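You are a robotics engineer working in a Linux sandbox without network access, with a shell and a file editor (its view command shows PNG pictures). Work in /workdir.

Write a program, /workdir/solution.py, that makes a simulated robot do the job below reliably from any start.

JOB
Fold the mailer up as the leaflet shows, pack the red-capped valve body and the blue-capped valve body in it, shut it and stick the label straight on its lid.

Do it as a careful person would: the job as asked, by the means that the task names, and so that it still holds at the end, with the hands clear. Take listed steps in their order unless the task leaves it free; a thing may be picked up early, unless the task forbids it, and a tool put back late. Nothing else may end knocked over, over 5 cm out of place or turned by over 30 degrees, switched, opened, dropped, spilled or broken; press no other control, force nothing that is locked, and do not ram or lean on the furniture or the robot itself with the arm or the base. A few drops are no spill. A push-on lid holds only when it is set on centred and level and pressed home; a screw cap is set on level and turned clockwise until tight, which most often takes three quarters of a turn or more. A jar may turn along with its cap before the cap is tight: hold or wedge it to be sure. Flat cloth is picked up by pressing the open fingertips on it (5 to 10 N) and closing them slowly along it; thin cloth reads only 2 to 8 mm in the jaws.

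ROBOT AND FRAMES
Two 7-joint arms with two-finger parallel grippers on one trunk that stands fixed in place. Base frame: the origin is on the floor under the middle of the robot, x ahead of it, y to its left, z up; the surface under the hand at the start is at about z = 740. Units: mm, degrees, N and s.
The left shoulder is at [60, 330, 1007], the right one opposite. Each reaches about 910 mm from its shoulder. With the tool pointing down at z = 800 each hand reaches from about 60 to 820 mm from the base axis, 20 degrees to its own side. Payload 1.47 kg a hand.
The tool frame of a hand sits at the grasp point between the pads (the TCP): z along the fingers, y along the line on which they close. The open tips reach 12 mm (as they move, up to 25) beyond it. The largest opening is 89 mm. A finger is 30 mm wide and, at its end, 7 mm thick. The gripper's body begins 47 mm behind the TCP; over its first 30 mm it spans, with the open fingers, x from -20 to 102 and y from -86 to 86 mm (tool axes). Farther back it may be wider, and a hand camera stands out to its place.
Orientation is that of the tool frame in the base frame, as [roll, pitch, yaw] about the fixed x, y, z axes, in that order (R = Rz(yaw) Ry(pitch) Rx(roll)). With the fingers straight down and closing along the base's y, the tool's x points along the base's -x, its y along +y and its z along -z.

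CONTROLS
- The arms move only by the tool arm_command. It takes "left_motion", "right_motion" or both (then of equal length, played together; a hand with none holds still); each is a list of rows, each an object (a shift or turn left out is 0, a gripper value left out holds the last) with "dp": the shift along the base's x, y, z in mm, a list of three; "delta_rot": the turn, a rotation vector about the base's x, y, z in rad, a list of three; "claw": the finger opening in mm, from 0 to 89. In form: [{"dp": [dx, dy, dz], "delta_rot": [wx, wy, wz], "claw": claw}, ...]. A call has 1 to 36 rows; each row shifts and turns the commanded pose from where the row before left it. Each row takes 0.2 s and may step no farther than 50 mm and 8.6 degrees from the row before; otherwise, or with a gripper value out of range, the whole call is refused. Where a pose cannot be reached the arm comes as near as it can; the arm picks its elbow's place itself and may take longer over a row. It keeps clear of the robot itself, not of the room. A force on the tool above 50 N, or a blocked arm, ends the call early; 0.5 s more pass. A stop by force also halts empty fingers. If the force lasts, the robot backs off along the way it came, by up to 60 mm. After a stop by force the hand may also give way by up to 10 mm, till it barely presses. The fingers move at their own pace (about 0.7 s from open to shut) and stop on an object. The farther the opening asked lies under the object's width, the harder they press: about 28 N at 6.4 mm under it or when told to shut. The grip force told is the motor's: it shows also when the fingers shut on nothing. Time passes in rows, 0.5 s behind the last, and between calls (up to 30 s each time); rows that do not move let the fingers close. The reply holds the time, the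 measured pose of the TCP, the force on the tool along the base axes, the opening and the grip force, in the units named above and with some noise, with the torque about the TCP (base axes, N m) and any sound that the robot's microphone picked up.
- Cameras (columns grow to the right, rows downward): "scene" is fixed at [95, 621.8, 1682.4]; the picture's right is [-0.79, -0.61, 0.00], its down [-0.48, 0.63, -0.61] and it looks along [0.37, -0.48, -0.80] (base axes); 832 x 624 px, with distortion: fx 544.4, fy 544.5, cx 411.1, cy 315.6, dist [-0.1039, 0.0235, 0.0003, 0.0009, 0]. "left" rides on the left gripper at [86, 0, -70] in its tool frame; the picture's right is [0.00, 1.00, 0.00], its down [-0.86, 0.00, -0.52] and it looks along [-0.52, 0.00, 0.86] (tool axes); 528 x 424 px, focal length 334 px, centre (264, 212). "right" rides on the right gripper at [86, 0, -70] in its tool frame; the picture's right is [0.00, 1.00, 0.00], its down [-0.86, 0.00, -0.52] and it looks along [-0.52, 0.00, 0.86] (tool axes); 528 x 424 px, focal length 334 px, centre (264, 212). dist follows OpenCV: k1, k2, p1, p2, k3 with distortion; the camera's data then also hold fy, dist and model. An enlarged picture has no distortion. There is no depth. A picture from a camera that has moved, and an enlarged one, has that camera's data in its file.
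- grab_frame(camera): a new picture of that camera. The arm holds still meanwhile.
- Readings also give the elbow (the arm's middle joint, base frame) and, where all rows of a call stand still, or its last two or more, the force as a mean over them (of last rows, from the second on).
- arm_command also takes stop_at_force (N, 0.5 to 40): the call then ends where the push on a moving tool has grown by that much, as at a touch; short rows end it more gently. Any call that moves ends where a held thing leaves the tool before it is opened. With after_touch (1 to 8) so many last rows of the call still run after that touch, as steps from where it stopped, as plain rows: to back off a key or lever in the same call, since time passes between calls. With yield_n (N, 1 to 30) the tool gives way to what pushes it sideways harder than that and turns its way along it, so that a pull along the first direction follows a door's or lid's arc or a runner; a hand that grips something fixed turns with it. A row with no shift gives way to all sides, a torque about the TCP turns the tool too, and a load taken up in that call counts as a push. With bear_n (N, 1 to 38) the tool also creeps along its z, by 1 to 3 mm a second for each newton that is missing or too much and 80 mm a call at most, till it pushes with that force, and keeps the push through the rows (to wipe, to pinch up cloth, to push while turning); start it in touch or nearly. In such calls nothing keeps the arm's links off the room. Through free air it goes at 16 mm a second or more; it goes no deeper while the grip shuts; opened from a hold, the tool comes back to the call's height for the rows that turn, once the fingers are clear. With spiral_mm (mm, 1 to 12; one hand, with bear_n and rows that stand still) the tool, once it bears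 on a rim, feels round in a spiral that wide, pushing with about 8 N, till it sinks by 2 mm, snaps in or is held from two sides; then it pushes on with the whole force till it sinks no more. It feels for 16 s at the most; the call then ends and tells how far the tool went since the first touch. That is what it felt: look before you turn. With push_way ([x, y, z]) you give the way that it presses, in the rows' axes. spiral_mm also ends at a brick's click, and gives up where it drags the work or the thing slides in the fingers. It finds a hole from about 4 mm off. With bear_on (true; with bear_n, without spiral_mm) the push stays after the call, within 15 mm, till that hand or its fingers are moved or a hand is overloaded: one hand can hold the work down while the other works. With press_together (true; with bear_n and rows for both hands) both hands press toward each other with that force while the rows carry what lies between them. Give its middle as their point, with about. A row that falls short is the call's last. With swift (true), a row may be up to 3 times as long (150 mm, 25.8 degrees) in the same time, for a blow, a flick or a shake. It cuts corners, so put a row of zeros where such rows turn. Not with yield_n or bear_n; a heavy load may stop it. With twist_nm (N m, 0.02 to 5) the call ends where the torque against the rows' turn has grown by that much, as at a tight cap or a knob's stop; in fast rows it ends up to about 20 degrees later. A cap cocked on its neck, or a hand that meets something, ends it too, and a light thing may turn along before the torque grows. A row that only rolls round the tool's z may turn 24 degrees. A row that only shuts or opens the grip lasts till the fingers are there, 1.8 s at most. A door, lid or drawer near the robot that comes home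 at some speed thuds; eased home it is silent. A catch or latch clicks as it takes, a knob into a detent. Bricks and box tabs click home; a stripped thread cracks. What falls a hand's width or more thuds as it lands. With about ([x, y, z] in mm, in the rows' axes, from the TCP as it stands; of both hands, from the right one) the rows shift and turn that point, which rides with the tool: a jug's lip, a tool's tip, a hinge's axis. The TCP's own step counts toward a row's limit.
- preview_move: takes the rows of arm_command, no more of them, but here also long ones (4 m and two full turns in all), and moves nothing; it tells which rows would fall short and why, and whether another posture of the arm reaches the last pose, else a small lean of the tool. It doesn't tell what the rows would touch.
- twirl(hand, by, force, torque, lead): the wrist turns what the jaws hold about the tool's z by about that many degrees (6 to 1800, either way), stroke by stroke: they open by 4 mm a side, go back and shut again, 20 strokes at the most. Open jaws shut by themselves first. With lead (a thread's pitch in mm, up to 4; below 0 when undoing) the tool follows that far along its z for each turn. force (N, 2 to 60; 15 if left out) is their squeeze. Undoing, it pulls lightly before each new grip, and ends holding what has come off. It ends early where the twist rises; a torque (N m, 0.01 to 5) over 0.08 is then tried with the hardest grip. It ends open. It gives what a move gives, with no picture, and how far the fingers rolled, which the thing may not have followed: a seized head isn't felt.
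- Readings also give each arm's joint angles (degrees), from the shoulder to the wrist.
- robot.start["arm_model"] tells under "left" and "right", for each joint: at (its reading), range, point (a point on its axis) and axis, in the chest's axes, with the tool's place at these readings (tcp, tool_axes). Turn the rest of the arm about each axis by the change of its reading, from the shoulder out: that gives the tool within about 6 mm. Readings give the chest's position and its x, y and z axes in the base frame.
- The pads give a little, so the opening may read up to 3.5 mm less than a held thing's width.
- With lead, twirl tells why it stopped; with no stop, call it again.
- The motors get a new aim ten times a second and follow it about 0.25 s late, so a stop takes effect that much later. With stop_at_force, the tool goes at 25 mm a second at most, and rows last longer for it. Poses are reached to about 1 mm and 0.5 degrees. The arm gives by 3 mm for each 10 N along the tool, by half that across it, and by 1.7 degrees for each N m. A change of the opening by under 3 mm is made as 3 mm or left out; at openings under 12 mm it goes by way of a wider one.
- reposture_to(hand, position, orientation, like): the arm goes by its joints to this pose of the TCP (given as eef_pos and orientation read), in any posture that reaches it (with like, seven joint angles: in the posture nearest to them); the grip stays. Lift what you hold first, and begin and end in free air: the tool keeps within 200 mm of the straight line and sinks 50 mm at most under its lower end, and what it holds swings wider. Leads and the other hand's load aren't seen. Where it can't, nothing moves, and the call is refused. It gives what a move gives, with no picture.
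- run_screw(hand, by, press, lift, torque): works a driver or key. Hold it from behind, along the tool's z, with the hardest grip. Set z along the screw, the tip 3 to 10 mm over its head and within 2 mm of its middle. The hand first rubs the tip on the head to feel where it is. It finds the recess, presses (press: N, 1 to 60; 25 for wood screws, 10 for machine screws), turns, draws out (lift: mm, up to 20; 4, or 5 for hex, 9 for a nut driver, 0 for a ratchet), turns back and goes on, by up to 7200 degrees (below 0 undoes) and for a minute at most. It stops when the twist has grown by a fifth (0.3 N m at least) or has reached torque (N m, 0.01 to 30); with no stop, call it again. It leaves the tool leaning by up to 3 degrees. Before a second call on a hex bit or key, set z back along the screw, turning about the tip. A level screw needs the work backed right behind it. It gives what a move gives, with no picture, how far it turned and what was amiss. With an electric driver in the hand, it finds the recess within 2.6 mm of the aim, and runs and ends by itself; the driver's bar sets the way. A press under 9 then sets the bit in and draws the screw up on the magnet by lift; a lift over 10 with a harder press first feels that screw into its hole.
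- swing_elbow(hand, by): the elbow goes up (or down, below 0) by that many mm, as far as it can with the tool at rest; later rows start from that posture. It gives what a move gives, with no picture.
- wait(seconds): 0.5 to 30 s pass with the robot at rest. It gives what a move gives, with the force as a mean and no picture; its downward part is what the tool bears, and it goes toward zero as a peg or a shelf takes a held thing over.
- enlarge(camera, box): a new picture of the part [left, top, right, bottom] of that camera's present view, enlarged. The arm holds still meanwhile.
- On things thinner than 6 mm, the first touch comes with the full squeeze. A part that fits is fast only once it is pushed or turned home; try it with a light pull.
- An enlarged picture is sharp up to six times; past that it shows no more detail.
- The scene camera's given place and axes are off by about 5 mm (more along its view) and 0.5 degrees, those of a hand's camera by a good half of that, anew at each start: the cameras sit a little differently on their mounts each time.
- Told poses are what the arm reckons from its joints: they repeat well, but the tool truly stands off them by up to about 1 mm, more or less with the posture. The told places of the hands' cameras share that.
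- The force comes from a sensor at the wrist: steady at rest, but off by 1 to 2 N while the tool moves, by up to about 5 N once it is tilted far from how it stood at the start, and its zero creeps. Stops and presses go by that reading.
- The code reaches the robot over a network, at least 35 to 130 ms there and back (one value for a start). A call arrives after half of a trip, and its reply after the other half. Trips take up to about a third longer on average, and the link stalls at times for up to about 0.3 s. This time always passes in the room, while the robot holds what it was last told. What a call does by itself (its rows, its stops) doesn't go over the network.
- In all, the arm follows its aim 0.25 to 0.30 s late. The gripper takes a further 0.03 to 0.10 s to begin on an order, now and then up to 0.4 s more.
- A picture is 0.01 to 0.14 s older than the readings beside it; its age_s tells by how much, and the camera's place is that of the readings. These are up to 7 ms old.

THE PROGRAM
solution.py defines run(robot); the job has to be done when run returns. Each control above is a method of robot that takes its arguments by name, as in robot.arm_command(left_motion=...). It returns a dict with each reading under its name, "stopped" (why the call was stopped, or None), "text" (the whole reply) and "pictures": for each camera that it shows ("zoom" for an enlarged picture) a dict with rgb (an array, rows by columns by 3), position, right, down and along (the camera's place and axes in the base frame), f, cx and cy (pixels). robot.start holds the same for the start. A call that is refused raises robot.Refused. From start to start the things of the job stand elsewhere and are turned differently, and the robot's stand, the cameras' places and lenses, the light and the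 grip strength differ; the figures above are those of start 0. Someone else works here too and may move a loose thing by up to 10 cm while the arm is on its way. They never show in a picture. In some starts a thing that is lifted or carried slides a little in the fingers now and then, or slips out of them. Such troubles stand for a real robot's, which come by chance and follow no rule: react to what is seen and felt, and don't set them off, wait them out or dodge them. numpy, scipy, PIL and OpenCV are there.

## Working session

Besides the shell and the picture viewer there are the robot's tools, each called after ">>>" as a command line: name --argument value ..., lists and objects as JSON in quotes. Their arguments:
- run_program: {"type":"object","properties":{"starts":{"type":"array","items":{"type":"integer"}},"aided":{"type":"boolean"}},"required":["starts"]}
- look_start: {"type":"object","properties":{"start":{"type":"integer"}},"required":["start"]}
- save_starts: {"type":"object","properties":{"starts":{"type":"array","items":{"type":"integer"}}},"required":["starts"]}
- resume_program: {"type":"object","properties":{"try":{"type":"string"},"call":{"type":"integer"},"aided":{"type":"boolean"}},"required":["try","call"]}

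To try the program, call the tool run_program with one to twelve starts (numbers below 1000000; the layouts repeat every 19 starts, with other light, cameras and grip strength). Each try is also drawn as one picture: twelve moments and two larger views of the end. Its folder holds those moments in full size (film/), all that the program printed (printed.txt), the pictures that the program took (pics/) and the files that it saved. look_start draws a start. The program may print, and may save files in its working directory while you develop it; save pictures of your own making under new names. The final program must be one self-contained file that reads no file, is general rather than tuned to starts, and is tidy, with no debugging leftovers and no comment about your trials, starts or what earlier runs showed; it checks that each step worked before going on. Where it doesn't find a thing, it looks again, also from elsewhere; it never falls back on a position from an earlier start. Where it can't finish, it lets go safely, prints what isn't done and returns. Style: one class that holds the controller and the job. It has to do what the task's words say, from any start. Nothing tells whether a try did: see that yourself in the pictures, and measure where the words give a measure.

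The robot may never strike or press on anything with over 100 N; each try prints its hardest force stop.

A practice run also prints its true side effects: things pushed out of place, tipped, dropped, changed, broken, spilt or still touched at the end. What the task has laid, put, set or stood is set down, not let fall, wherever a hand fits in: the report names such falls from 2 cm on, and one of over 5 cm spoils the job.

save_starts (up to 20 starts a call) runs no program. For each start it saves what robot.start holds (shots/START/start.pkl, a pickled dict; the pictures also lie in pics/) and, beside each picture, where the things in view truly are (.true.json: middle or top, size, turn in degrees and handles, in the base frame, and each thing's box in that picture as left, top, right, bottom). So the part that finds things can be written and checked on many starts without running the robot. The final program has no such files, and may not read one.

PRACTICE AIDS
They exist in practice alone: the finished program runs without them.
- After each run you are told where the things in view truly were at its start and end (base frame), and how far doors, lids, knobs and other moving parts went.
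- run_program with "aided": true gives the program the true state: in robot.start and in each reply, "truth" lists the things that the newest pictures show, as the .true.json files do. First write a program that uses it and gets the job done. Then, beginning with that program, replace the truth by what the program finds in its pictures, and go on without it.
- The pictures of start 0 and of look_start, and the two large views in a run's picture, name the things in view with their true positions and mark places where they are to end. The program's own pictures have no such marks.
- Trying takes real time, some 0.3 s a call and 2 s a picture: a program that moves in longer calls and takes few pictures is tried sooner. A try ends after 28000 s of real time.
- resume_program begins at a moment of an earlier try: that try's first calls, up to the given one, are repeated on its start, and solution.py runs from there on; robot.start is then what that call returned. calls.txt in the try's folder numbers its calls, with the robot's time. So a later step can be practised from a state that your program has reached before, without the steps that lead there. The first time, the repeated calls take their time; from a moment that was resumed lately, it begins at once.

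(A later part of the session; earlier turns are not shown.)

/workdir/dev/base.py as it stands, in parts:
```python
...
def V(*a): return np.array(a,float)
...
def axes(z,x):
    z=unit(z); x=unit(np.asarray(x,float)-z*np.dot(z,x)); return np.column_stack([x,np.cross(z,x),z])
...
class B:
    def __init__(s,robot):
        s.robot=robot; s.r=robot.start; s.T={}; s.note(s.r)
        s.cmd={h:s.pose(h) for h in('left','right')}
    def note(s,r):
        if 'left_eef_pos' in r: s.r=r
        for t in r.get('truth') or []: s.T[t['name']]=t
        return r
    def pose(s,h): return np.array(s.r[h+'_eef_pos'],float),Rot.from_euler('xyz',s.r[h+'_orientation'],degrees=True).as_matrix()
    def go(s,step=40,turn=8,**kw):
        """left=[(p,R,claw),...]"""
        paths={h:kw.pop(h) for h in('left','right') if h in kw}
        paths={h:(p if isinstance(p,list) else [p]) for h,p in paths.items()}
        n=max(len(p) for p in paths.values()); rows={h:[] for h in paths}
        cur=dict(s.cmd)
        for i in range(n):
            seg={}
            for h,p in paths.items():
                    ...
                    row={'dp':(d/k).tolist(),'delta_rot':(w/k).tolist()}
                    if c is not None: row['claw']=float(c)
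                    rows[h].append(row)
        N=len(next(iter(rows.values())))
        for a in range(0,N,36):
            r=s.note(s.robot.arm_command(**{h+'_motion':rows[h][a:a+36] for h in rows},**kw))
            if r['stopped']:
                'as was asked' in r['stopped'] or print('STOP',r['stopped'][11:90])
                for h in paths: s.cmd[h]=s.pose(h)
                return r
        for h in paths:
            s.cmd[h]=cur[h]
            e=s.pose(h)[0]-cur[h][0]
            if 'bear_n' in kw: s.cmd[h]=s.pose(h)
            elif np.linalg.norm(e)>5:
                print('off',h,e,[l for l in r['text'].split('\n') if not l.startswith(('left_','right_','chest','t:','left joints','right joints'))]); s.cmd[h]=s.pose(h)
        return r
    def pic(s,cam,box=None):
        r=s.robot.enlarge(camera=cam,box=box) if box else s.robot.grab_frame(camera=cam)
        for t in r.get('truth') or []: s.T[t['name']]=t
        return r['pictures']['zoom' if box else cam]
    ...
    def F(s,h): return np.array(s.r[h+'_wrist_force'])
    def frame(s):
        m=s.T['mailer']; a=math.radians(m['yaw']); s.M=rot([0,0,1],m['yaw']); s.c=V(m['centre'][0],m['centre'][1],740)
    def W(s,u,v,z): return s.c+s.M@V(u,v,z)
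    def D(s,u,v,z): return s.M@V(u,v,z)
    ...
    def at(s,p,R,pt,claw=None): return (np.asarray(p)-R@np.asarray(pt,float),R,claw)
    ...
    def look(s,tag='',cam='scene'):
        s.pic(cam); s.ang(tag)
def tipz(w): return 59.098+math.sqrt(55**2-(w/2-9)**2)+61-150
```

>>> resume_program --try "runs/005_start0" --call 2 --aided true

```text
start 0: the program ran to its end; ended at 85 s after 41 calls; force stops 0; side effects: fo box is still touched; picture: runs/010_start0/film.png
truly, at the start (base frame, mm): mailer middle [433.0, -18.0, 741.0], turned -91.0 degrees; red-capped valve body middle [501.0, 235.0, 767.0], turned 120.0 degrees; mailer inside top [437.0, -18.0, 743.0], turned -91.0 degrees; blue-capped valve body middle [385.0, 436.0, 767.0], turned 178.0 degrees; label middle [450.0, -371.0, 815.0], turned -93.0 degrees; mailer left inner wall middle [438.0, 209.0, 741.0], turned to -0.0 degrees (shut 90.0, open 0.0); mailer left wall top middle [437.0, 169.0, 741.0], turned to -0.0 degrees (shut 90.0, open 0.0); mailer right outer wall middle [429.0, -164.0, 741.0], turned to -0.0 degrees (shut 90.0, open 0.0); mailer left outer wall middle [436.0, 128.0, 741.0], turned to -0.0 degrees (shut 90.0, open 0.0); mailer right back ear middle [512.0, -145.0, 741.0], turned to 0.0 degrees (shut 90.0, open 0.0); mailer right wall top middle [428.0, -204.0, 741.0], turned to 0.0 degrees (shut 90.0, open 0.0); mailer left front ear middle [353.0, 110.0, 741.0], turned to -0.0 degrees (shut 90.0, open 0.0); mailer right front ear middle [347.0, -141.0, 741.0], turned to -0.0 degrees (shut 90.0, open 0.0); mailer right inner wall middle [427.0, -244.0, 741.0], turned to 0.0 degrees (shut 90.0, open 0.0); mailer left back ear middle [518.0, 106.0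, 741.0], turned to 0.0 degrees (shut 90.0, open 0.0); mailer back wall middle [517.0, -20.0, 741.0], turned to -0.0 degrees (shut 90.0, open 0.0)
truly, at the end (base frame, mm): mailer middle [436.0, -19.0, 741.0], turned -91.0 degrees; red-capped valve body middle [501.0, 235.0, 767.0], turned 120.0 degrees; mailer inside top [440.0, -19.0, 743.0], turned -91.0 degrees; blue-capped valve body middle [385.0, 436.0, 767.0], turned 178.0 degrees; label middle [450.0, -371.0, 815.0], turned -93.0 degrees; mailer back wall middle [520.0, -20.0, 742.0], turned to 0.0 degrees (shut 90.0, open 0.0); mailer front wall middle [352.0, -18.0, 741.0], turned to 0.0 degrees (shut 90.0, open 0.0); mailer right front ear middle [351.0, -143.0, 742.0], turned to 0.0 degrees (shut 90.0, open 0.0); mailer left back ear middle [520.0, 105.0, 742.0], turned to 0.0 degrees (shut 90.0, open 0.0); mailer lid middle [602.0, -21.0, 742.0], turned to -0.0 degrees (shut 90.0, open 0.0); mailer right back ear middle [516.0, -146.0, 742.0], turned to 0.0 degrees (shut 90.0, open 0.0); mailer left outer wall middle [438.0, 127.0, 741.0], turned to 0.0 degrees (shut 90.0, open 0.0); mailer right outer wall middle [433.0, -165.0, 742.0], turned to 0.0 degrees (shut 90.0, open 0.0); mailer left front ear middle [355.0, 108.0, 742.0], turned to 0.0 degrees (shut 90.0, open 0.0); mailer left wall top middle [438.0, 168.0, 742.0], turned to -0.0 degrees (shut 90.0, open 0.0); mailer left lid wing middle [602.0, 103.0, 742.0], turned to -0.0 degrees (shut 90.0, open 0.0)
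truly, parts that move: mailer left inner wall turns from 90 (shut) to 0 (open) degrees: -0 at the start, -0 to -0 on the way, -0 at the end; mailer left wall top turns from 90 (shut) to 0 (open) degrees: -0 at the start, -0 to -0 on the way, -0 at the end; mailer right outer wall turns from 90 (shut) to 0 (open) degrees: -0 at the start, -0 to 0.1 on the way, 0 at the end; mailer left outer wall turns from 90 (shut) to 0 (open) degrees: -0 at the start, -0 to -0 on the way, 0 at the end; mailer right back ear turns from 90 (shut) to 0 (open) degrees: 0 at the start, 0 to 0 on the way, 0 at the end; mailer right wall top turns from 90 (shut) to 0 (open) degrees: 0 at the start, 0 to 0 on the way, -0 at the end; mailer left front ear turns from 90 (shut) to 0 (open) degrees: -0 at the start, -0 to -0 on the way, 0 at the end; mailer right front ear turns from 90 (shut) to 0 (open) degrees: -0 at the start, -0 to -0 on the way, 0 at the end
[-4.5  3.2 20.9] [ 0.5 10.6  8.2]
  t [  30.2 -131.2   -0.2] [ 0.3 -0.2  0.5]  e [  30.6 -119.1   -0. ] [ 0.9 -6.4  2.9]  up [  31.2 -117.7    7.4] [ 0.5 -3.7 -1.6] t=24 [435.0, -19.0, 741.0] -91.0 0 {'fw': 5.8}
  up [  30.5 -107.4   19.1] [-0.1 -0.2 -0.1] t=26 [435.0, -19.0, 741.0] -91.0 0 {}
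  up [ 29.9 -89.9  28.9] [-0.3 -0.3  0. ] t=28 [435.0, -19.0, 741.0] -91.0 0 {}
  up [ 30.3 -73.5  38.4] [-0.1 -0.2 -0.2] t=30 [435.0, -19.0, 741.0] -91.0 0 {}
  tilt [ 30.2 -69.6  40.3] [-0.5  0.6 -0.5] t=34 [435.0, -19.0, 741.0] -91.0 0 {}
  50 [ 29.5 -88.2  50.7] [-0.5  0.9 -0.5] t=35 [435.0, -19.0, 741.0] -91.0 0 {}
  70 [ 30.6 -67.5  57.5] [-0.5  0.3 -0.6] t=37 [435.0, -19.0, 741.0] -91.0 0 {}
   rel t=39 [435.0, -19.0, 741.0] -91.0 0 {}
  90 [ 30.2 -47.3  61.8] [-0.4  0.8 -0.6] t=42 [435.0, -19.0, 741.0] -91.0 0 {}
   rel t=44 [436.0, -19.0, 741.0] -91.0 0 {}
  110 [ 30.3 -27.1  58.1] [-0.7  0.2 -0.4] t=47 [436.0, -19.0, 741.0] -91.0 0 {}
   rel t=50 [436.0, -19.0, 741.0] -91.0 0 {}
  125 [ 30.7 -12.8  51.4] [-0.5  0.4 -0.4] t=54 [436.0, -19.0, 741.0] -91.0 0 {}
   rel t=57 [436.0, -19.0, 741.0] -91.0 0 {}
  140 [31.3 -0.7 40.9] [-0.6  0.4 -0.3] t=62 [436.0, -19.0, 741.0] -91.0 0 {}
   rel t=65 [436.0, -19.0, 741.0] -91.0 0 {}
wait t=65 [436.0, -19.0, 741.0] -91.0 0 {}
```

```bash
cd /workdir; cat runs/010_start0/calls.txt | head -8 | tr '\n' ';'; cat > dev/e2.py <<'E'
def run(robot):
    b=B(robot); b.pic('scene'); b.frame()
    def tl(a): return b.D(0,math.sin(math.radians(a)),-math.cos(math.radians(a)))
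    RR=lambda a: axes(tl(a),b.D(1,0,0))
    pt=V(0,44.5,10.6); Rr=RR(2.5); w=89
    def P(t=''): print(' ',t,b.pt('right',pt),b.M.T@b.F('right'),end='')
    u=30
    b.go(right=[b.at(b.W(u,-132,25),Rr,pt,w),b.at(b.W(u,-132,6),Rr,pt,w)])
    r=b.go(right=b.at(b.W(u,-132,-5),Rr,pt),step=2,stop_at_force=2)
    z=b.pt('right',pt)[2]-0.0; P('t')
    b.go(right=b.at(b.W(u,-122,z),Rr,pt),step=2)
    b.go(right=[(None,None)]*6,bear_n=9,push_way=b.D(0,1,0).tolist()); P('e')
    def arc(a,r=60,t=0): 
        a=math.radians(a); return b.W(u,-46.6-r*math.cos(a)-t*math.sin(a),1.5+r*math.sin(a)-t*math.cos(a))
    a0=0
    for a1 in (5,10,15,20,30,40):
        p=b.W(*b.pt('right',pt)); am=math.radians((a0+a1)/2)
        b.go(right=[b.at(p+arc(a,74)-arc(a0,74),RR(2.5+a),pt) for a in np.linspace(a0,a1,6)[1:]],bear_n=9,push_way=b.D(0,math.cos(am),-math.sin(am)).tolist()); P(a1)
        b.look('','scene'); a0=a1
    b.go(right=b.at(arc(40,90),RR(40),pt),step=4); b.look('rel')
    b.go(right=[b.at(arc(4,90),RR(35),pt),b.at(arc(6,62),RR(35),pt)],step=10); P('under'); b.look()
    for a in (50,70,90,110,125,140):
        b.go(right=[b.at(arc(x,62,1.5),RR(35),pt) for x in range(10,a+1,5)],step=8); P(a); b.look()
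        b.go(right=[b.at(arc(x,62,1.5),RR(35),pt) for x in range(a,9,-10)],step=12); b.look('   rel')
    robot.wait(seconds=20); b.look('wait')
E
dev/mk base.py e2.py
```

```text
1 5.8 s arm_command;2 8.3 s arm_command;3 8.4 s grab_frame;4 11.8 s arm_command;5 13.8 s arm_command;6 16.3 s arm_command;7 18.1 s arm_command;8 19.7 s arm_command;
```

>>> resume_program --try "runs/010_start0" --call 5 --aided true

```text
start 0: the program ran to its end; ended at 96 s after 47 calls; force stops 0; side effects: fo box is still touched; picture: runs/011_start0/film.png
truly, at the start (base frame, mm): mailer middle [433.0, -18.0, 741.0], turned -91.0 degrees; red-capped valve body middle [501.0, 235.0, 767.0], turned 120.0 degrees; mailer inside top [437.0, -18.0, 743.0], turned -91.0 degrees; blue-capped valve body middle [385.0, 436.0, 767.0], turned 178.0 degrees; label middle [450.0, -371.0, 815.0], turned -93.0 degrees; mailer left inner wall middle [438.0, 209.0, 741.0], turned to -0.0 degrees (shut 90.0, open 0.0); mailer left wall top middle [437.0, 169.0, 741.0], turned to -0.0 degrees (shut 90.0, open 0.0); mailer right outer wall middle [429.0, -164.0, 741.0], turned to -0.0 degrees (shut 90.0, open 0.0); mailer left outer wall middle [436.0, 128.0, 741.0], turned to -0.0 degrees (shut 90.0, open 0.0); mailer right back ear middle [512.0, -145.0, 741.0], turned to 0.0 degrees (shut 90.0, open 0.0); mailer right wall top middle [428.0, -204.0, 741.0], turned to 0.0 degrees (shut 90.0, open 0.0); mailer left front ear middle [353.0, 110.0, 741.0], turned to -0.0 degrees (shut 90.0, open 0.0); mailer right front ear middle [347.0, -141.0, 741.0], turned to -0.0 degrees (shut 90.0, open 0.0); mailer right inner wall middle [427.0, -244.0, 741.0], turned to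 0.0 degrees (shut 90.0, open 0.0); mailer left back ear middle [518.0, 106.0, 741.0], turned to 0.0 degrees (shut 90.0, open 0.0); mailer back wall middle [517.0, -20.0, 741.0], turned to -0.0 degrees (shut 90.0, open 0.0)
truly, at the end (base frame, mm): mailer middle [443.0, -19.0, 741.0], turned -90.0 degrees; red-capped valve body middle [503.0, 236.0, 767.0], turned 119.0 degrees; mailer inside top [447.0, -19.0, 743.0], turned -90.0 degrees; blue-capped valve body middle [385.0, 436.0, 767.0], turned 178.0 degrees; label middle [450.0, -371.0, 815.0], turned -93.0 degrees; mailer front wall middle [381.0, -19.0, 775.0], turned to 64.9 degrees (shut 90.0, open 0.0); mailer back wall middle [527.0, -18.0, 742.0], turned to 0.0 degrees (shut 90.0, open 0.0); mailer right front ear middle [382.0, -145.0, 774.0], turned to 0.0 degrees (shut 90.0, open 0.0); mailer left back ear middle [525.0, 107.0, 742.0], turned to 0.1 degrees (shut 90.0, open 0.0); mailer left outer wall middle [442.0, 127.0, 742.0], turned to 0.0 degrees (shut 90.0, open 0.0); mailer right back ear middle [527.0, -144.0, 742.0], turned to 0.0 degrees (shut 90.0, open 0.0); mailer left front ear middle [381.0, 106.0, 774.0], turned to 0.0 degrees (shut 90.0, open 0.0); mailer lid middle [610.0, -18.0, 742.0], turned to -0.0 degrees (shut 90.0, open 0.0); mailer right outer wall middle [444.0, -165.0, 742.0], turned to 0.2 degrees (shut 90.0, open 0.0); mailer left wall top middle [442.0, 168.0, 742.0], turned to -0.0 degrees (shut 90.0, open 0.0); mailer left lid wing middle [607.0, 106.0, 742.0], turned to -0.0 degrees (shut 90.0, open 0.0)
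truly, parts that move: mailer left inner wall turns from 90 (shut) to 0 (open) degrees: -0 at the start, -0 to -0 on the way, -0 at the end; mailer left wall top turns from 90 (shut) to 0 (open) degrees: -0 at the start, -0.1 to -0 on the way, -0 at the end; mailer right outer wall turns from 90 (shut) to 0 (open) degrees: -0 at the start, -0 to 0.2 on the way, 0.2 at the end; mailer left outer wall turns from 90 (shut) to 0 (open) degrees: -0 at the start, -0 to 0.1 on the way, 0 at the end; mailer right back ear turns from 90 (shut) to 0 (open) degrees: 0 at the start, 0 to 0 on the way, 0 at the end; mailer right wall top turns from 90 (shut) to 0 (open) degrees: 0 at the start, 0 to 0 on the way, -0 at the end; mailer left front ear turns from 90 (shut) to 0 (open) degrees: -0 at the start, -0 to -0 on the way, 0 at the end; mailer right front ear turns from 90 (shut) to 0 (open) degrees: -0 at the start, -0 to -0 on the way, 0 at the end
  t [  30.  -132.1    1.8] [ 0.  -0.1 -0.1]  e [  31.1 -119.1    1.4] [ 2.  -8.4  4. ]  5 [  32.1 -116.3    5.3] [ 1.7 -7.3 -1. ] t=22 [437.0, -19.0, 741.0] -91.0 0 {'fw': 2.9}
  10 [  32.8 -113.7   11.1] [ 1.3 -8.9 -1.3] t=23 [439.0, -19.0, 741.0] -90.0 0 {'fw': 7.2}
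  15 [  33.3 -111.4   16.9] [  2.8 -11.3  -1. ] t=25 [440.0, -19.0, 741.0] -90.0 0 {'fw': 11.5}
  20 [  33.5 -108.    23.7] [  3.1 -11.6  -0.8] t=26 [441.0, -19.0, 741.0] -90.0 0 {'fw': 16.3}
  30 [  32.8 -101.4   35.1] [  3.6 -13.9   1.8] t=28 [444.0, -19.0, 741.0] -90.0 0 {'fw': 24.7}
  40 [ 32.3 -94.4  47.2] [  4.1 -14.2   5.6] t=30 [444.0, -18.0, 741.0] -90.0 0 {'fw': 35.3}
off right [6.1 1.1 0.3] []
rel t=32 [444.0, -18.0, 741.0] -90.0 0 {'fw': 12.2}
  under [  29.8 -108.3    8.5] [-0.4  0.4 -0.4] t=34 [444.0, -18.0, 741.0] -90.0 0 {'fw': 12.2}
  50 [ 29.5 -89.5  48.6] [ 0.3 -4.1 -1. ] t=37 [444.0, -19.0, 741.0] -90.0 0 {'fw': 42.0}
   rel t=38 [444.0, -19.0, 741.0] -90.0 0 {'fw': 17.9}
  70 [ 29.4 -71.5  60.8] [-0.6 -4.  -0.2] t=42 [444.0, -19.0, 741.0] -90.0 0 {'fw': 59.4}
   rel t=44 [444.0, -19.0, 741.0] -90.0 0 {'fw': 27.1}
  90 [ 29.4 -50.   65.2] [-0.2 -2.9  0. ] t=48 [444.0, -19.0, 741.0] -90.0 0 {'fw': 77.6}
   rel t=50 [444.0, -19.0, 741.0] -90.0 0 {'fw': 37.2}
  110 [ 29.7 -28.4  62.6] [-1.  -2.9  0. ] t=55 [444.0, -19.0, 741.0] -90.0 0 {'fw': 97.4}
   rel t=58 [444.0, -19.0, 741.0] -90.0 0 {'fw': 47.9}
  125 [ 29.8 -13.4  55.4] [-0.1 -2.7  3.4] t=63 [444.0, -19.0, 741.0] -90.0 0 {'fw': 113.6}
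   rel t=66 [444.0, -19.0, 741.0] -90.0 0 {'fw': 56.4}
  140 [30.6 -1.5 46.3] [ 2.8 -5.7  5.6] t=72 [443.0, -19.0, 741.0] -90.0 0 {'fw': 129.0}
   rel t=76 [443.0, -19.0, 741.0] -90.0 0 {'fw': 65.0}
wait t=76 [443.0, -19.0, 741.0] -90.0 0 {'fw': 64.9}
```

```bash
cd /workdir; tail -8 runs/011_start0/calls.txt | tr '\n' ';'; cat > dev/e2.py <<'E'
def run(robot):
    b=B(robot); b.pic('scene'); b.frame()
    def tl(a): return b.D(0,math.sin(math.radians(a)),-math.cos(math.radians(a)))
    RR=lambda a: axes(tl(a),b.D(1,0,0))
    pt=V(0,44.5,10.6)
    def P(t=''): print(' ',t,b.pt('right',pt),b.M.T@b.F('right'),end='')
    u=30
    def arc(a,r=60,t=0): 
        a=math.radians(a); return b.W(u,-46.6-r*math.cos(a)-t*math.sin(a),1.5+r*math.sin(a)-t*math.cos(a))
    b.go(left=[(b.cmd['left'][0]+b.D(0,25,25),None),(b.cmd['left'][0]+b.D(-100,60,150),None)]); P(); b.look()
    for a in (150,160,170,175,179):
        b.go(right=[b.at(arc(x,62,1.5+4*max(0,min(1,(x-130)/40))),RR(35),pt) for x in range(60 if a>150 else 140,a+1,5)]+[b.at(arc(a,62,5.5),RR(35),pt)],step=8); P(a); b.look()
        if a in(160,170,179):
            b.go(right=[b.at(arc(x,62,1.5),RR(35),pt) for x in range(a-5,59,-10)],step=12); b.look('   rel')
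            b.frame()
            break
    robot.wait(seconds=20); b.look('wait')
    b.go(right=[(b.cmd['right'][0]+b.D(0,-20,40),None),(b.cmd['right'][0]+b.D(0,-20,100),None)])
    b.look('','right')
E
dev/mk base.py e2.py; sed -i 's/for a in (150,160,170,175,179):/for a in (150,165,172,179):/; s/if a in(160,170,179)/if a==179/; s/range(60 if a>150 else 140,a+1,5)/range(a-8,a+1,4)/' dev/e2.py; dev/mk base.py e2.py
```

```text
45 66.3 s arm_command;46 66.3 s grab_frame;47 72.3 s arm_command;48 72.4 s grab_frame;49 75.8 s arm_command;50 75.8 s grab_frame;51 96.4 s wait;52 96.5 s grab_frame;
```

>>> resume_program --try "runs/011_start0" --call 42 --aided true

```text
start 0: the program ran to its end; ended at 94 s after 17 calls; force stops 0; side effects: none; picture: runs/012_start0/film.png
truly, at the start (base frame, mm): mailer middle [433.0, -18.0, 741.0], turned -91.0 degrees; red-capped valve body middle [501.0, 235.0, 767.0], turned 120.0 degrees; mailer inside top [437.0, -18.0, 743.0], turned -91.0 degrees; blue-capped valve body middle [385.0, 436.0, 767.0], turned 178.0 degrees; label middle [450.0, -371.0, 815.0], turned -93.0 degrees; mailer left inner wall middle [438.0, 209.0, 741.0], turned to -0.0 degrees (shut 90.0, open 0.0); mailer left wall top middle [437.0, 169.0, 741.0], turned to -0.0 degrees (shut 90.0, open 0.0); mailer right outer wall middle [429.0, -164.0, 741.0], turned to -0.0 degrees (shut 90.0, open 0.0); mailer left outer wall middle [436.0, 128.0, 741.0], turned to -0.0 degrees (shut 90.0, open 0.0); mailer right back ear middle [512.0, -145.0, 741.0], turned to 0.0 degrees (shut 90.0, open 0.0); mailer right wall top middle [428.0, -204.0, 741.0], turned to 0.0 degrees (shut 90.0, open 0.0); mailer left front ear middle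 [353.0, 110.0, 741.0], turned to -0.0 degrees (shut 90.0, open 0.0); mailer right front ear middle [347.0, -141.0, 741.0], turned to -0.0 degrees (shut 90.0, open 0.0); mailer right inner wall middle [427.0, -244.0, 741.0], turned to 0.0 degrees (shut 90.0, open 0.0); mailer left back ear middle [518.0, 106.0, 741.0], turned to 0.0 degrees (shut 90.0, open 0.0); mailer back wall middle [517.0, -20.0, 741.0], turned to -0.0 degrees (shut 90.0, open 0.0)
truly, at the end (base frame, mm): mailer middle [528.0, -17.0, 742.0], turned -71.0 degrees; red-capped valve body middle [506.0, 237.0, 767.0], turned 122.0 degrees; mailer inside top [532.0, -16.0, 743.0], turned -71.0 degrees; blue-capped valve body middle [385.0, 436.0, 767.0], turned 178.0 degrees; label middle [450.0, -371.0, 815.0], turned -93.0 degrees; mailer left front ear middle [421.0, 79.0, 768.0], turned to 0.0 degrees (shut 90.0, open 0.0); mailer left outer wall middle [482.0, 121.0, 742.0], turned to -0.0 degrees (shut 90.0, open 0.0); mailer left back ear middle [566.0, 128.0, 742.0], turned to 0.1 degrees (shut 90.0, open 0.0); mailer front wall middle [460.0, -40.0, 769.0], turned to 48.0 degrees (shut 90.0, open 0.0); mailer left wall top middle [468.0, 160.0, 742.0], turned to -0.1 degrees (shut 90.0, open 0.0); mailer back wall middle [608.0, 10.0, 742.0], turned to 0.1 degrees (shut 90.0, open 0.0); mailer left inner wall middle [456.0, 198.0, 742.0], turned to 0.1 degrees (shut 90.0, open 0.0); mailer left lid wing middle [645.0, 153.0, 742.0], turned to 0.3 degrees (shut 90.0, open 0.0); mailer right front ear middle [501.0, -158.0, 768.0], turned to 0.0 degrees (shut 90.0, open 0.0); mailer lid middle [686.0, 36.0, 742.0], turned to 0.5 degrees (shut 90.0, open 0.0); mailer right back ear middle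 [646.0, -110.0, 742.0], turned to 0.0 degrees (shut 90.0, open 0.0)
truly, parts that move: mailer left inner wall turns from 90 (shut) to 0 (open) degrees: -0 at the start, -0 to 0.5 on the way, 0.1 at the end; mailer left wall top turns from 90 (shut) to 0 (open) degrees: -0 at the start, -0.2 to -0 on the way, -0.1 at the end; mailer right outer wall turns from 90 (shut) to 0 (open) degrees: -0 at the start, -0.3 to 0.2 on the way, 0 at the end; mailer left outer wall turns from 90 (shut) to 0 (open) degrees: -0 at the start, -0.5 to 0.1 on the way, -0 at the end; mailer right back ear turns from 90 (shut) to 0 (open) degrees: 0 at the start, 0 to 0 on the way, 0 at the end; mailer right wall top turns from 90 (shut) to 0 (open) degrees: 0 at the start, 0 to 0 on the way, -0 at the end; mailer left front ear turns from 90 (shut) to 0 (open) degrees: -0 at the start, -0 to -0 on the way, 0 at the end; mailer right front ear turns from 90 (shut) to 0 (open) degrees: -0 at the start, -0 to -0 on the way, 0 at the end
off left [ -9.1   1.3 -12.1] []
   [  27.3 -119.4   12.4] [-0.5  0.6 -0.6] t=60 [444.0, -19.0, 742.0] -90.0 0 {'fw': 47.9}
  150 [29.1  4.1 38. ] [-0.7  0.6 -0.6] t=64 [523.0, -17.0, 743.0] -72.0 1 {'bw': 0.8, 'fw': 51.4}
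  165 [28.6 11.7 23.3] [-0.7  0.1 -0.7] t=66 [524.0, -17.0, 742.0] -72.0 0 {'fw': 50.7}
  172 [29.3 13.8 16.6] [-0.3  0.   0.1] t=67 [525.0, -17.0, 741.0] -72.0 0 {'fw': 50.1}
  179 [29.2 14.1  9. ] [-0.1 -0.9  1.6] t=69 [528.0, -17.0, 742.0] -71.0 0 {'fw': 48.4}
   rel t=72 [528.0, -17.0, 742.0] -71.0 0 {'fw': 48.0}
wait t=72 [528.0, -17.0, 742.0] -71.0 0 {'fw': 48.0}
 t=94 [528.0, -17.0, 742.0] -71.0 0 {'fw': 48.0}
```

>>> resume_program --try "runs/011_start0" --call 47 --aided true

```text
start 0: the program ran to its end; ended at 106 s after 17 calls; force stops 0; side effects: none; picture: runs/013_start0/film.png
truly, at the start (base frame, mm): mailer middle [433.0, -18.0, 741.0], turned -91.0 degrees; red-capped valve body middle [501.0, 235.0, 767.0], turned 120.0 degrees; mailer inside top [437.0, -18.0, 743.0], turned -91.0 degrees; blue-capped valve body middle [385.0, 436.0, 767.0], turned 178.0 degrees; label middle [450.0, -371.0, 815.0], turned -93.0 degrees; mailer left inner wall middle [438.0, 209.0, 741.0], turned to -0.0 degrees (shut 90.0, open 0.0); mailer left wall top middle [437.0, 169.0, 741.0], turned to -0.0 degrees (shut 90.0, open 0.0); mailer right outer wall middle [429.0, -164.0, 741.0], turned to -0.0 degrees (shut 90.0, open 0.0); mailer left outer wall middle [436.0, 128.0, 741.0], turned to -0.0 degrees (shut 90.0, open 0.0); mailer right back ear middle [512.0, -145.0, 741.0], turned to 0.0 degrees (shut 90.0, open 0.0); mailer right wall top middle [428.0, -204.0, 741.0], turned to 0.0 degrees (shut 90.0, open 0.0); mailer left front ear middle [353.0, 110.0, 741.0], turned to -0.0 degrees (shut 90.0, open 0.0); mailer right front ear middle [347.0, -141.0, 741.0], turned to -0.0 degrees (shut 90.0, open 0.0); mailer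 right inner wall middle [427.0, -244.0, 741.0], turned to 0.0 degrees (shut 90.0, open 0.0); mailer left back ear middle [518.0, 106.0, 741.0], turned to 0.0 degrees (shut 90.0, open 0.0); mailer back wall middle [517.0, -20.0, 741.0], turned to -0.0 degrees (shut 90.0, open 0.0)
truly, at the end (base frame, mm): mailer middle [518.0, -11.0, 742.0], turned -74.0 degrees; red-capped valve body middle [506.0, 239.0, 767.0], turned 116.0 degrees; mailer inside top [522.0, -10.0, 743.0], turned -74.0 degrees; blue-capped valve body middle [385.0, 436.0, 767.0], turned 178.0 degrees; label middle [450.0, -371.0, 815.0], turned -93.0 degrees; mailer left front ear middle [420.0, 91.0, 772.0], turned to 0.0 degrees (shut 90.0, open 0.0); mailer left outer wall middle [478.0, 130.0, 742.0], turned to 0.0 degrees (shut 90.0, open 0.0); mailer front wall middle [455.0, -29.0, 773.0], turned to 57.5 degrees (shut 90.0, open 0.0); mailer left back ear middle [562.0, 133.0, 742.0], turned to 0.2 degrees (shut 90.0, open 0.0); mailer left wall top middle [466.0, 169.0, 742.0], turned to -0.1 degrees (shut 90.0, open 0.0); mailer back wall middle [599.0, 13.0, 742.0], turned to 0.0 degrees (shut 90.0, open 0.0); mailer left inner wall middle [455.0, 207.0, 742.0], turned to 0.1 degrees (shut 90.0, open 0.0); mailer right front ear middle [490.0, -149.0, 772.0], turned to 0.0 degrees (shut 90.0, open 0.0); mailer left lid wing middle [642.0, 154.0, 742.0], turned to 0.3 degrees (shut 90.0, open 0.0); mailer lid middle [678.0, 36.0, 742.0], turned to -0.0 degrees (shut 90.0, open 0.0); mailer right outer wall middle [559.0, -151.0, 742.0], turned to 0.0 degrees (shut 90.0, open 0.0)
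truly, parts that move: mailer left inner wall turns from 90 (shut) to 0 (open) degrees: -0 at the start, -0 to 0.1 on the way, 0.1 at the end; mailer left wall top turns from 90 (shut) to 0 (open) degrees: -0 at the start, -0.1 to -0 on the way, -0.1 at the end; mailer right outer wall turns from 90 (shut) to 0 (open) degrees: -0 at the start, -0 to 0.2 on the way, 0 at the end; mailer left outer wall turns from 90 (shut) to 0 (open) degrees: -0 at the start, -0 to -0 on the way, 0 at the end; mailer right back ear turns from 90 (shut) to 0 (open) degrees: 0 at the start, 0 to 0.1 on the way, 0.1 at the end; mailer right wall top turns from 90 (shut) to 0 (open) degrees: 0 at the start, 0 to 0 on the way, 0 at the end; mailer left front ear turns from 90 (shut) to 0 (open) degrees: -0 at the start, -0 to -0 on the way, 0 at the end; mailer right front ear turns from 90 (shut) to 0 (open) degrees: -0 at the start, -0 to -0 on the way, 0 at the end
off left [ -9.3   1.2 -12.9] []
   [ 29.4 -11.1  44.3] [-0.6 -0.1 -0.5] t=74 [491.0, -17.0, 742.0] -80.0 0 {'fw': 72.8}
  150 [29.5  5.5 35.7] [-0.7  0.3 -0.4] t=76 [509.0, -16.0, 742.0] -76.0 0 {'fw': 66.0}
  165 [29.2 13.4 20.7] [-0.3  0.2 -0.4] t=78 [510.0, -16.0, 742.0] -76.0 0 {'fw': 65.5}
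  172 [29.7 15.1 13.7] [ 0.3 -0.1  0.9] t=79 [510.0, -16.0, 741.0] -76.0 0 {'fw': 65.3}
  179 [29.3 15.7  8.6] [ 1.6 -2.3  5.6] t=81 [518.0, -11.0, 741.0] -74.0 0 {'fw': 57.5}
   rel t=84 [518.0, -11.0, 742.0] -74.0 0 {'fw': 57.5}
wait t=84 [518.0, -11.0, 742.0] -74.0 0 {'fw': 57.5}
 t=106 [518.0, -11.0, 742.0] -74.0 0 {'fw': 57.5}
```

```bash
cd /workdir; cat >> dev/base.py <<'E'
def sup(R,n,w=0):
    """farthest reach of the closed fingertips along n, from the tip centre"""
    d=R.T@n
    return 12*abs(d[0])+(w/2+7)*abs(d[1])-3*d[2]+3*math.hypot(d[0],d[2])
TIP=V(0,0,24.4)
E
cat > dev/e2.py <<'E'
def run(robot):
    b=B(robot); b.pic('scene'); b.frame()
    Rl=axes(b.D(0.26,0,-1),b.D(-1,0,0)); tp=V(0,0,tipz(70))
    b.go(left=[(b.cmd['left'][0]+b.D(0,10,20),None),(b.cmd['left'][0]+b.D(-40,30,100),None),b.at(b.W(-185,0,100),Rl,tp,70),b.at(b.W(-185,0,12),Rl,tp,70)],
         right=[(b.cmd['right'][0]+b.D(0,-30,10),None),(b.cmd['right'][0]+b.D(0,-30,60),None,0)])
    r=b.go(left=[(None,None)]*8,bear_n=33,push_way=[0,0,-1],bear_on=True); print(b.F('left'),b.pt('left',tp))
    b.look(); b.frame()
    def P(t=''): print(' ',t,b.pt('right',TIP),b.M.T@b.F('right'),end='')
    u=-40
    def arc(a,r=58):
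        R=axes(b.D(-0.3,math.tan(math.radians(np.interp(a,[50,90,175],[45,35,10]))),-1),b.D(1,0,0))
        a=math.radians(a); n=b.D(0,math.sin(a),math.cos(a))
        return b.at(b.W(u,-46.6-r*math.cos(a),1.4+r*math.sin(a))-n*(1.4+sup(R,n)),R,TIP)
    b.go(right=[arc(45,110),arc(45)])
    for a in (150,165,172,177):
        b.go(right=[arc(x) for x in range(50,a,5)]+[arc(a)],step=8); P(a); b.look()
        b.go(right=[arc(x) for x in range(a-5,49,-10)],step=12); b.look('   rel')
        b.frame()
    b.note(robot.wait(seconds=20)); b.look('wait')
E
dev/mk base.py e2.py
```

```text
(no output)
```

>>> resume_program --try "runs/011_start0" --call 49 --aided true

```text
start 0: the program ran to its end; ended at 138 s after 23 calls; force stops 0; side effects: pack bench is still touched; fo box front is still touched; fo box left inner is still touched; picture: runs/014_start0/film.png
truly, at the start (base frame, mm): mailer middle [433.0, -18.0, 741.0], turned -91.0 degrees; red-capped valve body middle [501.0, 235.0, 767.0], turned 120.0 degrees; mailer inside top [437.0, -18.0, 743.0], turned -91.0 degrees; blue-capped valve body middle [385.0, 436.0, 767.0], turned 178.0 degrees; label middle [450.0, -371.0, 815.0], turned -93.0 degrees; mailer left inner wall middle [438.0, 209.0, 741.0], turned to -0.0 degrees (shut 90.0, open 0.0); mailer left wall top middle [437.0, 169.0, 741.0], turned to -0.0 degrees (shut 90.0, open 0.0); mailer right outer wall middle [429.0, -164.0, 741.0], turned to -0.0 degrees (shut 90.0, open 0.0); mailer left outer wall middle [436.0, 128.0, 741.0], turned to -0.0 degrees (shut 90.0, open 0.0); mailer right back ear middle [512.0, -145.0, 741.0], turned to 0.0 degrees (shut 90.0, open 0.0); mailer right wall top middle [428.0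, -204.0, 741.0], turned to 0.0 degrees (shut 90.0, open 0.0); mailer left front ear middle [353.0, 110.0, 741.0], turned to -0.0 degrees (shut 90.0, open 0.0); mailer right front ear middle [347.0, -141.0, 741.0], turned to -0.0 degrees (shut 90.0, open 0.0); mailer right inner wall middle [427.0, -244.0, 741.0], turned to 0.0 degrees (shut 90.0, open 0.0); mailer left back ear middle [518.0, 106.0, 741.0], turned to 0.0 degrees (shut 90.0, open 0.0); mailer back wall middle [517.0, -20.0, 741.0], turned to -0.0 degrees (shut 90.0, open 0.0)
truly, at the end (base frame, mm): mailer middle [523.0, -6.0, 741.0], turned -68.0 degrees; red-capped valve body middle [504.0, 236.0, 767.0], turned 117.0 degrees; mailer inside top [526.0, -5.0, 743.0], turned -68.0 degrees; blue-capped valve body middle [385.0, 436.0, 767.0], turned 178.0 degrees; label middle [450.0, -371.0, 815.0], turned -93.0 degrees; mailer left inner wall middle [439.0, 205.0, 741.0], turned to 0.2 degrees (shut 90.0, open 0.0); mailer front wall middle [506.0, -13.0, 766.0], turned to 138.9 degrees (shut 90.0, open 0.0); mailer left outer wall middle [469.0, 130.0, 741.0], turned to 0.0 degrees (shut 90.0, open 0.0); mailer left front ear middle [456.0, 102.0, 768.0], turned to -9.9 degrees (shut 90.0, open 0.0); mailer left back ear middle [553.0, 141.0, 742.0], turned to 0.6 degrees (shut 90.0, open 0.0); mailer back wall middle [601.0, 25.0, 742.0], turned to 0.0 degrees (shut 90.0, open 0.0); mailer right front ear middle [549.0, -130.0, 768.0], turned to -9.9 degrees (shut 90.0, open 0.0); mailer right outer wall middle [577.0, -142.0, 742.0], turned to 0.1 degrees (shut 90.0, open 0.0); mailer left lid wing middle [630.0, 170.0, 742.0], turned to 0.1 degrees (shut 90.0, open 0.0); mailer right back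 ear middle [646.0, -92.0, 742.0], turned to 0.5 degrees (shut 90.0, open 0.0); mailer lid middle [677.0, 56.0, 742.0], turned to -0.0 degrees (shut 90.0, open 0.0)
truly, parts that move: mailer left inner wall turns from 90 (shut) to 0 (open) degrees: -0 at the start, -0 to 1.2 on the way, 0.2 at the end; mailer left wall top turns from 90 (shut) to 0 (open) degrees: -0 at the start, -1.1 to -0 on the way, -0.2 at the end; mailer right outer wall turns from 90 (shut) to 0 (open) degrees: -0 at the start, -0 to 0.2 on the way, 0.1 at the end; mailer left outer wall turns from 90 (shut) to 0 (open) degrees: -0 at the start, -0 to -0 on the way, 0 at the end; mailer right back ear turns from 90 (shut) to 0 (open) degrees: 0 at the start, 0 to 0.5 on the way, 0.5 at the end; mailer right wall top turns from 90 (shut) to 0 (open) degrees: 0 at the start, 0 to 0 on the way, 0 at the end; mailer left front ear turns from 90 (shut) to 0 (open) degrees: -0 at the start, -21.2 to -0 on the way, -9.9 at the end; mailer right front ear turns from 90 (shut) to 0 (open) degrees: -0 at the start, -21.2 to -0 on the way, -9.9 at the end
off left [-7.6  1.  -7.6] []
[-10.8   1.2  33.2] [-185.5   -6.     2.3]
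 t=82 [444.0, -19.0, 742.0] -90.0 0 {'fw': 64.9, 'liw': 1.2, 'lwt': -1.0}
off right [-0.5  1.   6.4] []
  150 [-41.    0.1  42.2] [-0.1 -5.1  8. ] t=88 [451.0, -18.0, 741.0] -88.0 0 {'fw': 139.8, 'lfe': -5.4, 'liw': 1.2, 'lwt': -1.1, 'rfe': -5.4}
off right [ 0.1 -1.7 -5.8] []
   rel t=92 [451.0, -18.0, 742.0] -88.0 0 {'fw': 73.9, 'lfe': -0.9, 'liw': 1.0, 'lwt': -1.0, 'rfe': -0.9}
off right [ 2.5  2.2 16.9] []
  165 [-42.1  11.1  38.4] [ 2.7 -7.5 23.4] t=97 [468.0, -18.0, 741.0] -83.0 0 {'fw': 144.0, 'lfe': -12.0, 'rfe': -12.0}
off right [ -2.3  -2.3 -16.5] []
   rel t=100 [468.0, -18.0, 742.0] -83.0 0 {'fw': 80.5, 'lfe': -5.4, 'rfe': -5.4}
STOP row 29 (left hand): the held thing left the tool; the commanded pose is now the
  172 [-43.2  14.8  35.7] [ 0.7 -3.1  5.1] t=107 [493.0, -15.0, 741.0] -77.0 0 {'fw': 145.2, 'lbe': 0.7, 'lfe': -21.1, 'rfe': -21.1}
   rel t=110 [493.0, -15.0, 742.0] -76.0 0 {'fw': 84.0, 'lbe': 0.7, 'lfe': -6.9, 'rfe': -6.9}
STOP row 17 (left hand): the held thing left the tool; the commanded pose is now the
  177 [-39.4 -26.7  53.4] [-1.2 -0.5  0.6] t=114 [500.0, -14.0, 742.0] -75.0 0 {'fw': 111.8, 'lbe': 0.7, 'lfe': -6.9, 'rfe': -6.9}
STOP row 7 (left hand): the held thing left the tool; the commanded pose is now the 
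   rel t=118 [522.0, -6.0, 741.0] -68.0 0 {'fw': 138.9, 'lbe': 0.7, 'lfe': -10.8, 'rfe': -10.8}
wait t=138 [523.0, -6.0, 741.0] -68.0 0 {'fw': 138.9, 'lfe': -9.9, 'rfe': -9.9}
```

```bash
cd /workdir; tail -24 runs/014_start0/calls.txt | tr '\n' ';'; ls runs/014_start0/pics | grep png | tr '\n' ' '; ls runs/014_start0/film; python3 - <<'E'
from PIL import Image
import glob
fs=sorted(glob.glob('/workdir/runs/014_start0/pics/*scene.png'))
W=Image.new('RGB',(1500,500))
for j,f in enumerate([fs[-8],fs[-7],fs[-1]]):
    W.paste(Image.open(f).crop((320,220,520,420)).resize((500,500),Image.LANCZOS),(j*500,0))
W.save('/tmp/m.png')
E
```

```text
49 75.8 s arm_command;50 75.8 s grab_frame;51 79.4 s arm_command;52 81.6 s arm_command;53 81.6 s grab_frame;54 83.4 s arm_command;55 88.4 s arm_command;56 88.4 s grab_frame;57 91.6 s arm_command;58 91.6 s grab_frame;59 97.0 s arm_command;60 97.1 s grab_frame;61 100.3 s arm_command;62 100.3 s grab_frame;63 107.3 s arm_command;64 107.3 s grab_frame;65 110.5 s arm_command;66 110.6 s grab_frame;67 114.5 s arm_command;68 114.5 s grab_frame;69 117.7 s arm_command;70 117.8 s grab_frame;71 138.3 s wait;72 138.4 s grab_frame;065_scene.png 069_scene.png 073_scene.png 075_scene.png 078_scene.png 080_scene.png 083_scene.png 085_scene.png 087_scene.png 089_scene.png 092_scene.png 00_66s.png
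01_76s.png
02_82s.png
03_88s.png
04_92s.png
05_97s.png
06_100s.png
07_107s.png
08_111s.png
09_118s.png
10_138s.png
11_138s.png
```

View /workdir/runs/014_start0/film.png

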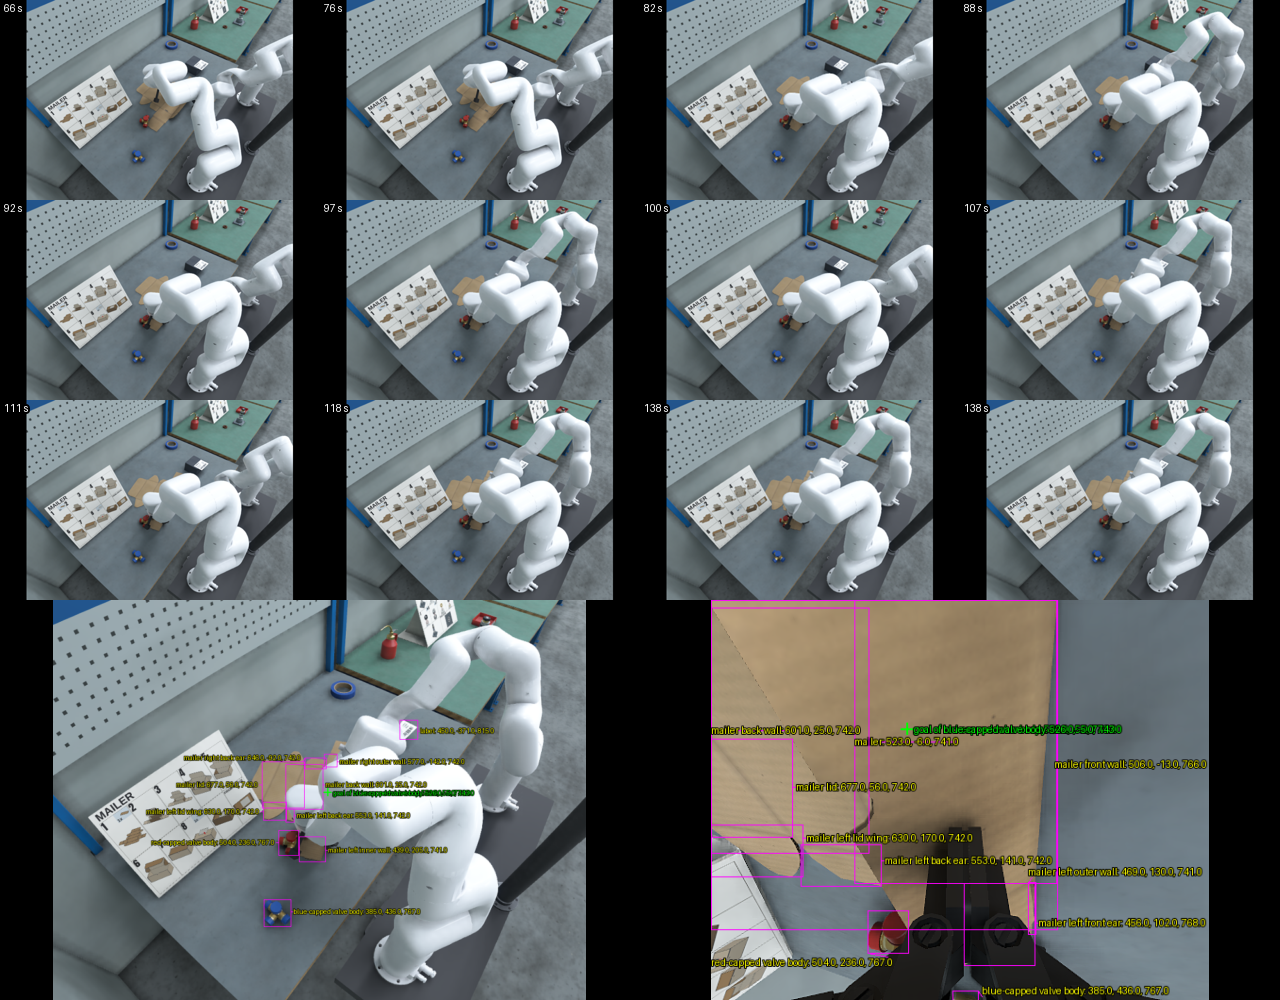

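```bash
cd /workdir; python3 - <<'E'
s=open('dev/base.py').read()
s=s.replace("""s.cmd={h:s.pose(h) for h in('left','right')}""","""s.cmd={h:s.aim(h) for h in('left','right')}""")
s=s.replace("for h in paths: s.cmd[h]=s.pose(h)","for h in paths: s.cmd[h]=s.aim(h)")
s=s.replace("e=s.pose(h)[0]-cur[h][0]","e=s.aim(h)[0]-cur[h][0]")
s=s.replace("if 'bear_n' in kw: s.cmd[h]=s.pose(h)","if 'bear_n' in kw: s.cmd[h]=s.aim(h)")
s=s.replace("right joints'))]); s.cmd[h]=s.pose(h)","right joints'))]); s.cmd[h]=s.aim(h)")
s=s.replace("    def go(s,","""    def aim(s,h):
        p,R=s.pose(h); f=R.T@s.F(h)
        if np.linalg.norm(f)<2: return p,R
        m=np.array(s.r[h+'_moment'])
        return p-R@(f*V(.15,.15,.3)),Rot.from_rotvec(-np.radians(1.7)*m).as_matrix()@R
    def go(s,""")
open('dev/base.py','w').write(s)
E
cat > dev/e2.py <<'E'
def run(robot):
    b=B(robot); b.look(); b.frame()
    def tl(a): return b.D(0,math.sin(math.radians(a)),-math.cos(math.radians(a)))
    RR=lambda a: axes(tl(a),b.D(1,0,0))
    pt=V(0,44.5,10.6)
    def P(t=''): print(' ',t,b.pt('right',pt),b.M.T@b.F('right'),end='')
    u=30
    def arc(a,r=62,t=1.5): 
        a=math.radians(a); return b.at(b.W(u,-46.6-r*math.cos(a)-t*math.sin(a),1.5+r*math.sin(a)-t*math.cos(a)),RR(35),pt)
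    P(); b.look()
    b.note(robot.wait(seconds=30)); P('w30'); b.look()
    b.go(right=[arc(x) for x in range(120,39,-10)],step=12); b.look('   rel')
    for k in range(2):
        for j in range(3):
            b.go(right=[arc(x) for x in list(range(50,126,15))+list(range(110,49,-15))],step=20)
        b.look('cyc')
    for x in (75,85,95,105,115,125,115,105,95,85,75):
        b.go(right=[arc(x),(None,None),(None,None),(None,None)],step=8); print(x,b.r['right_moment'],np.array(b.r['right_mean force'])@b.M,end=''); b.look()
E
dev/mk base.py e2.py
```

```text
(no output)
```

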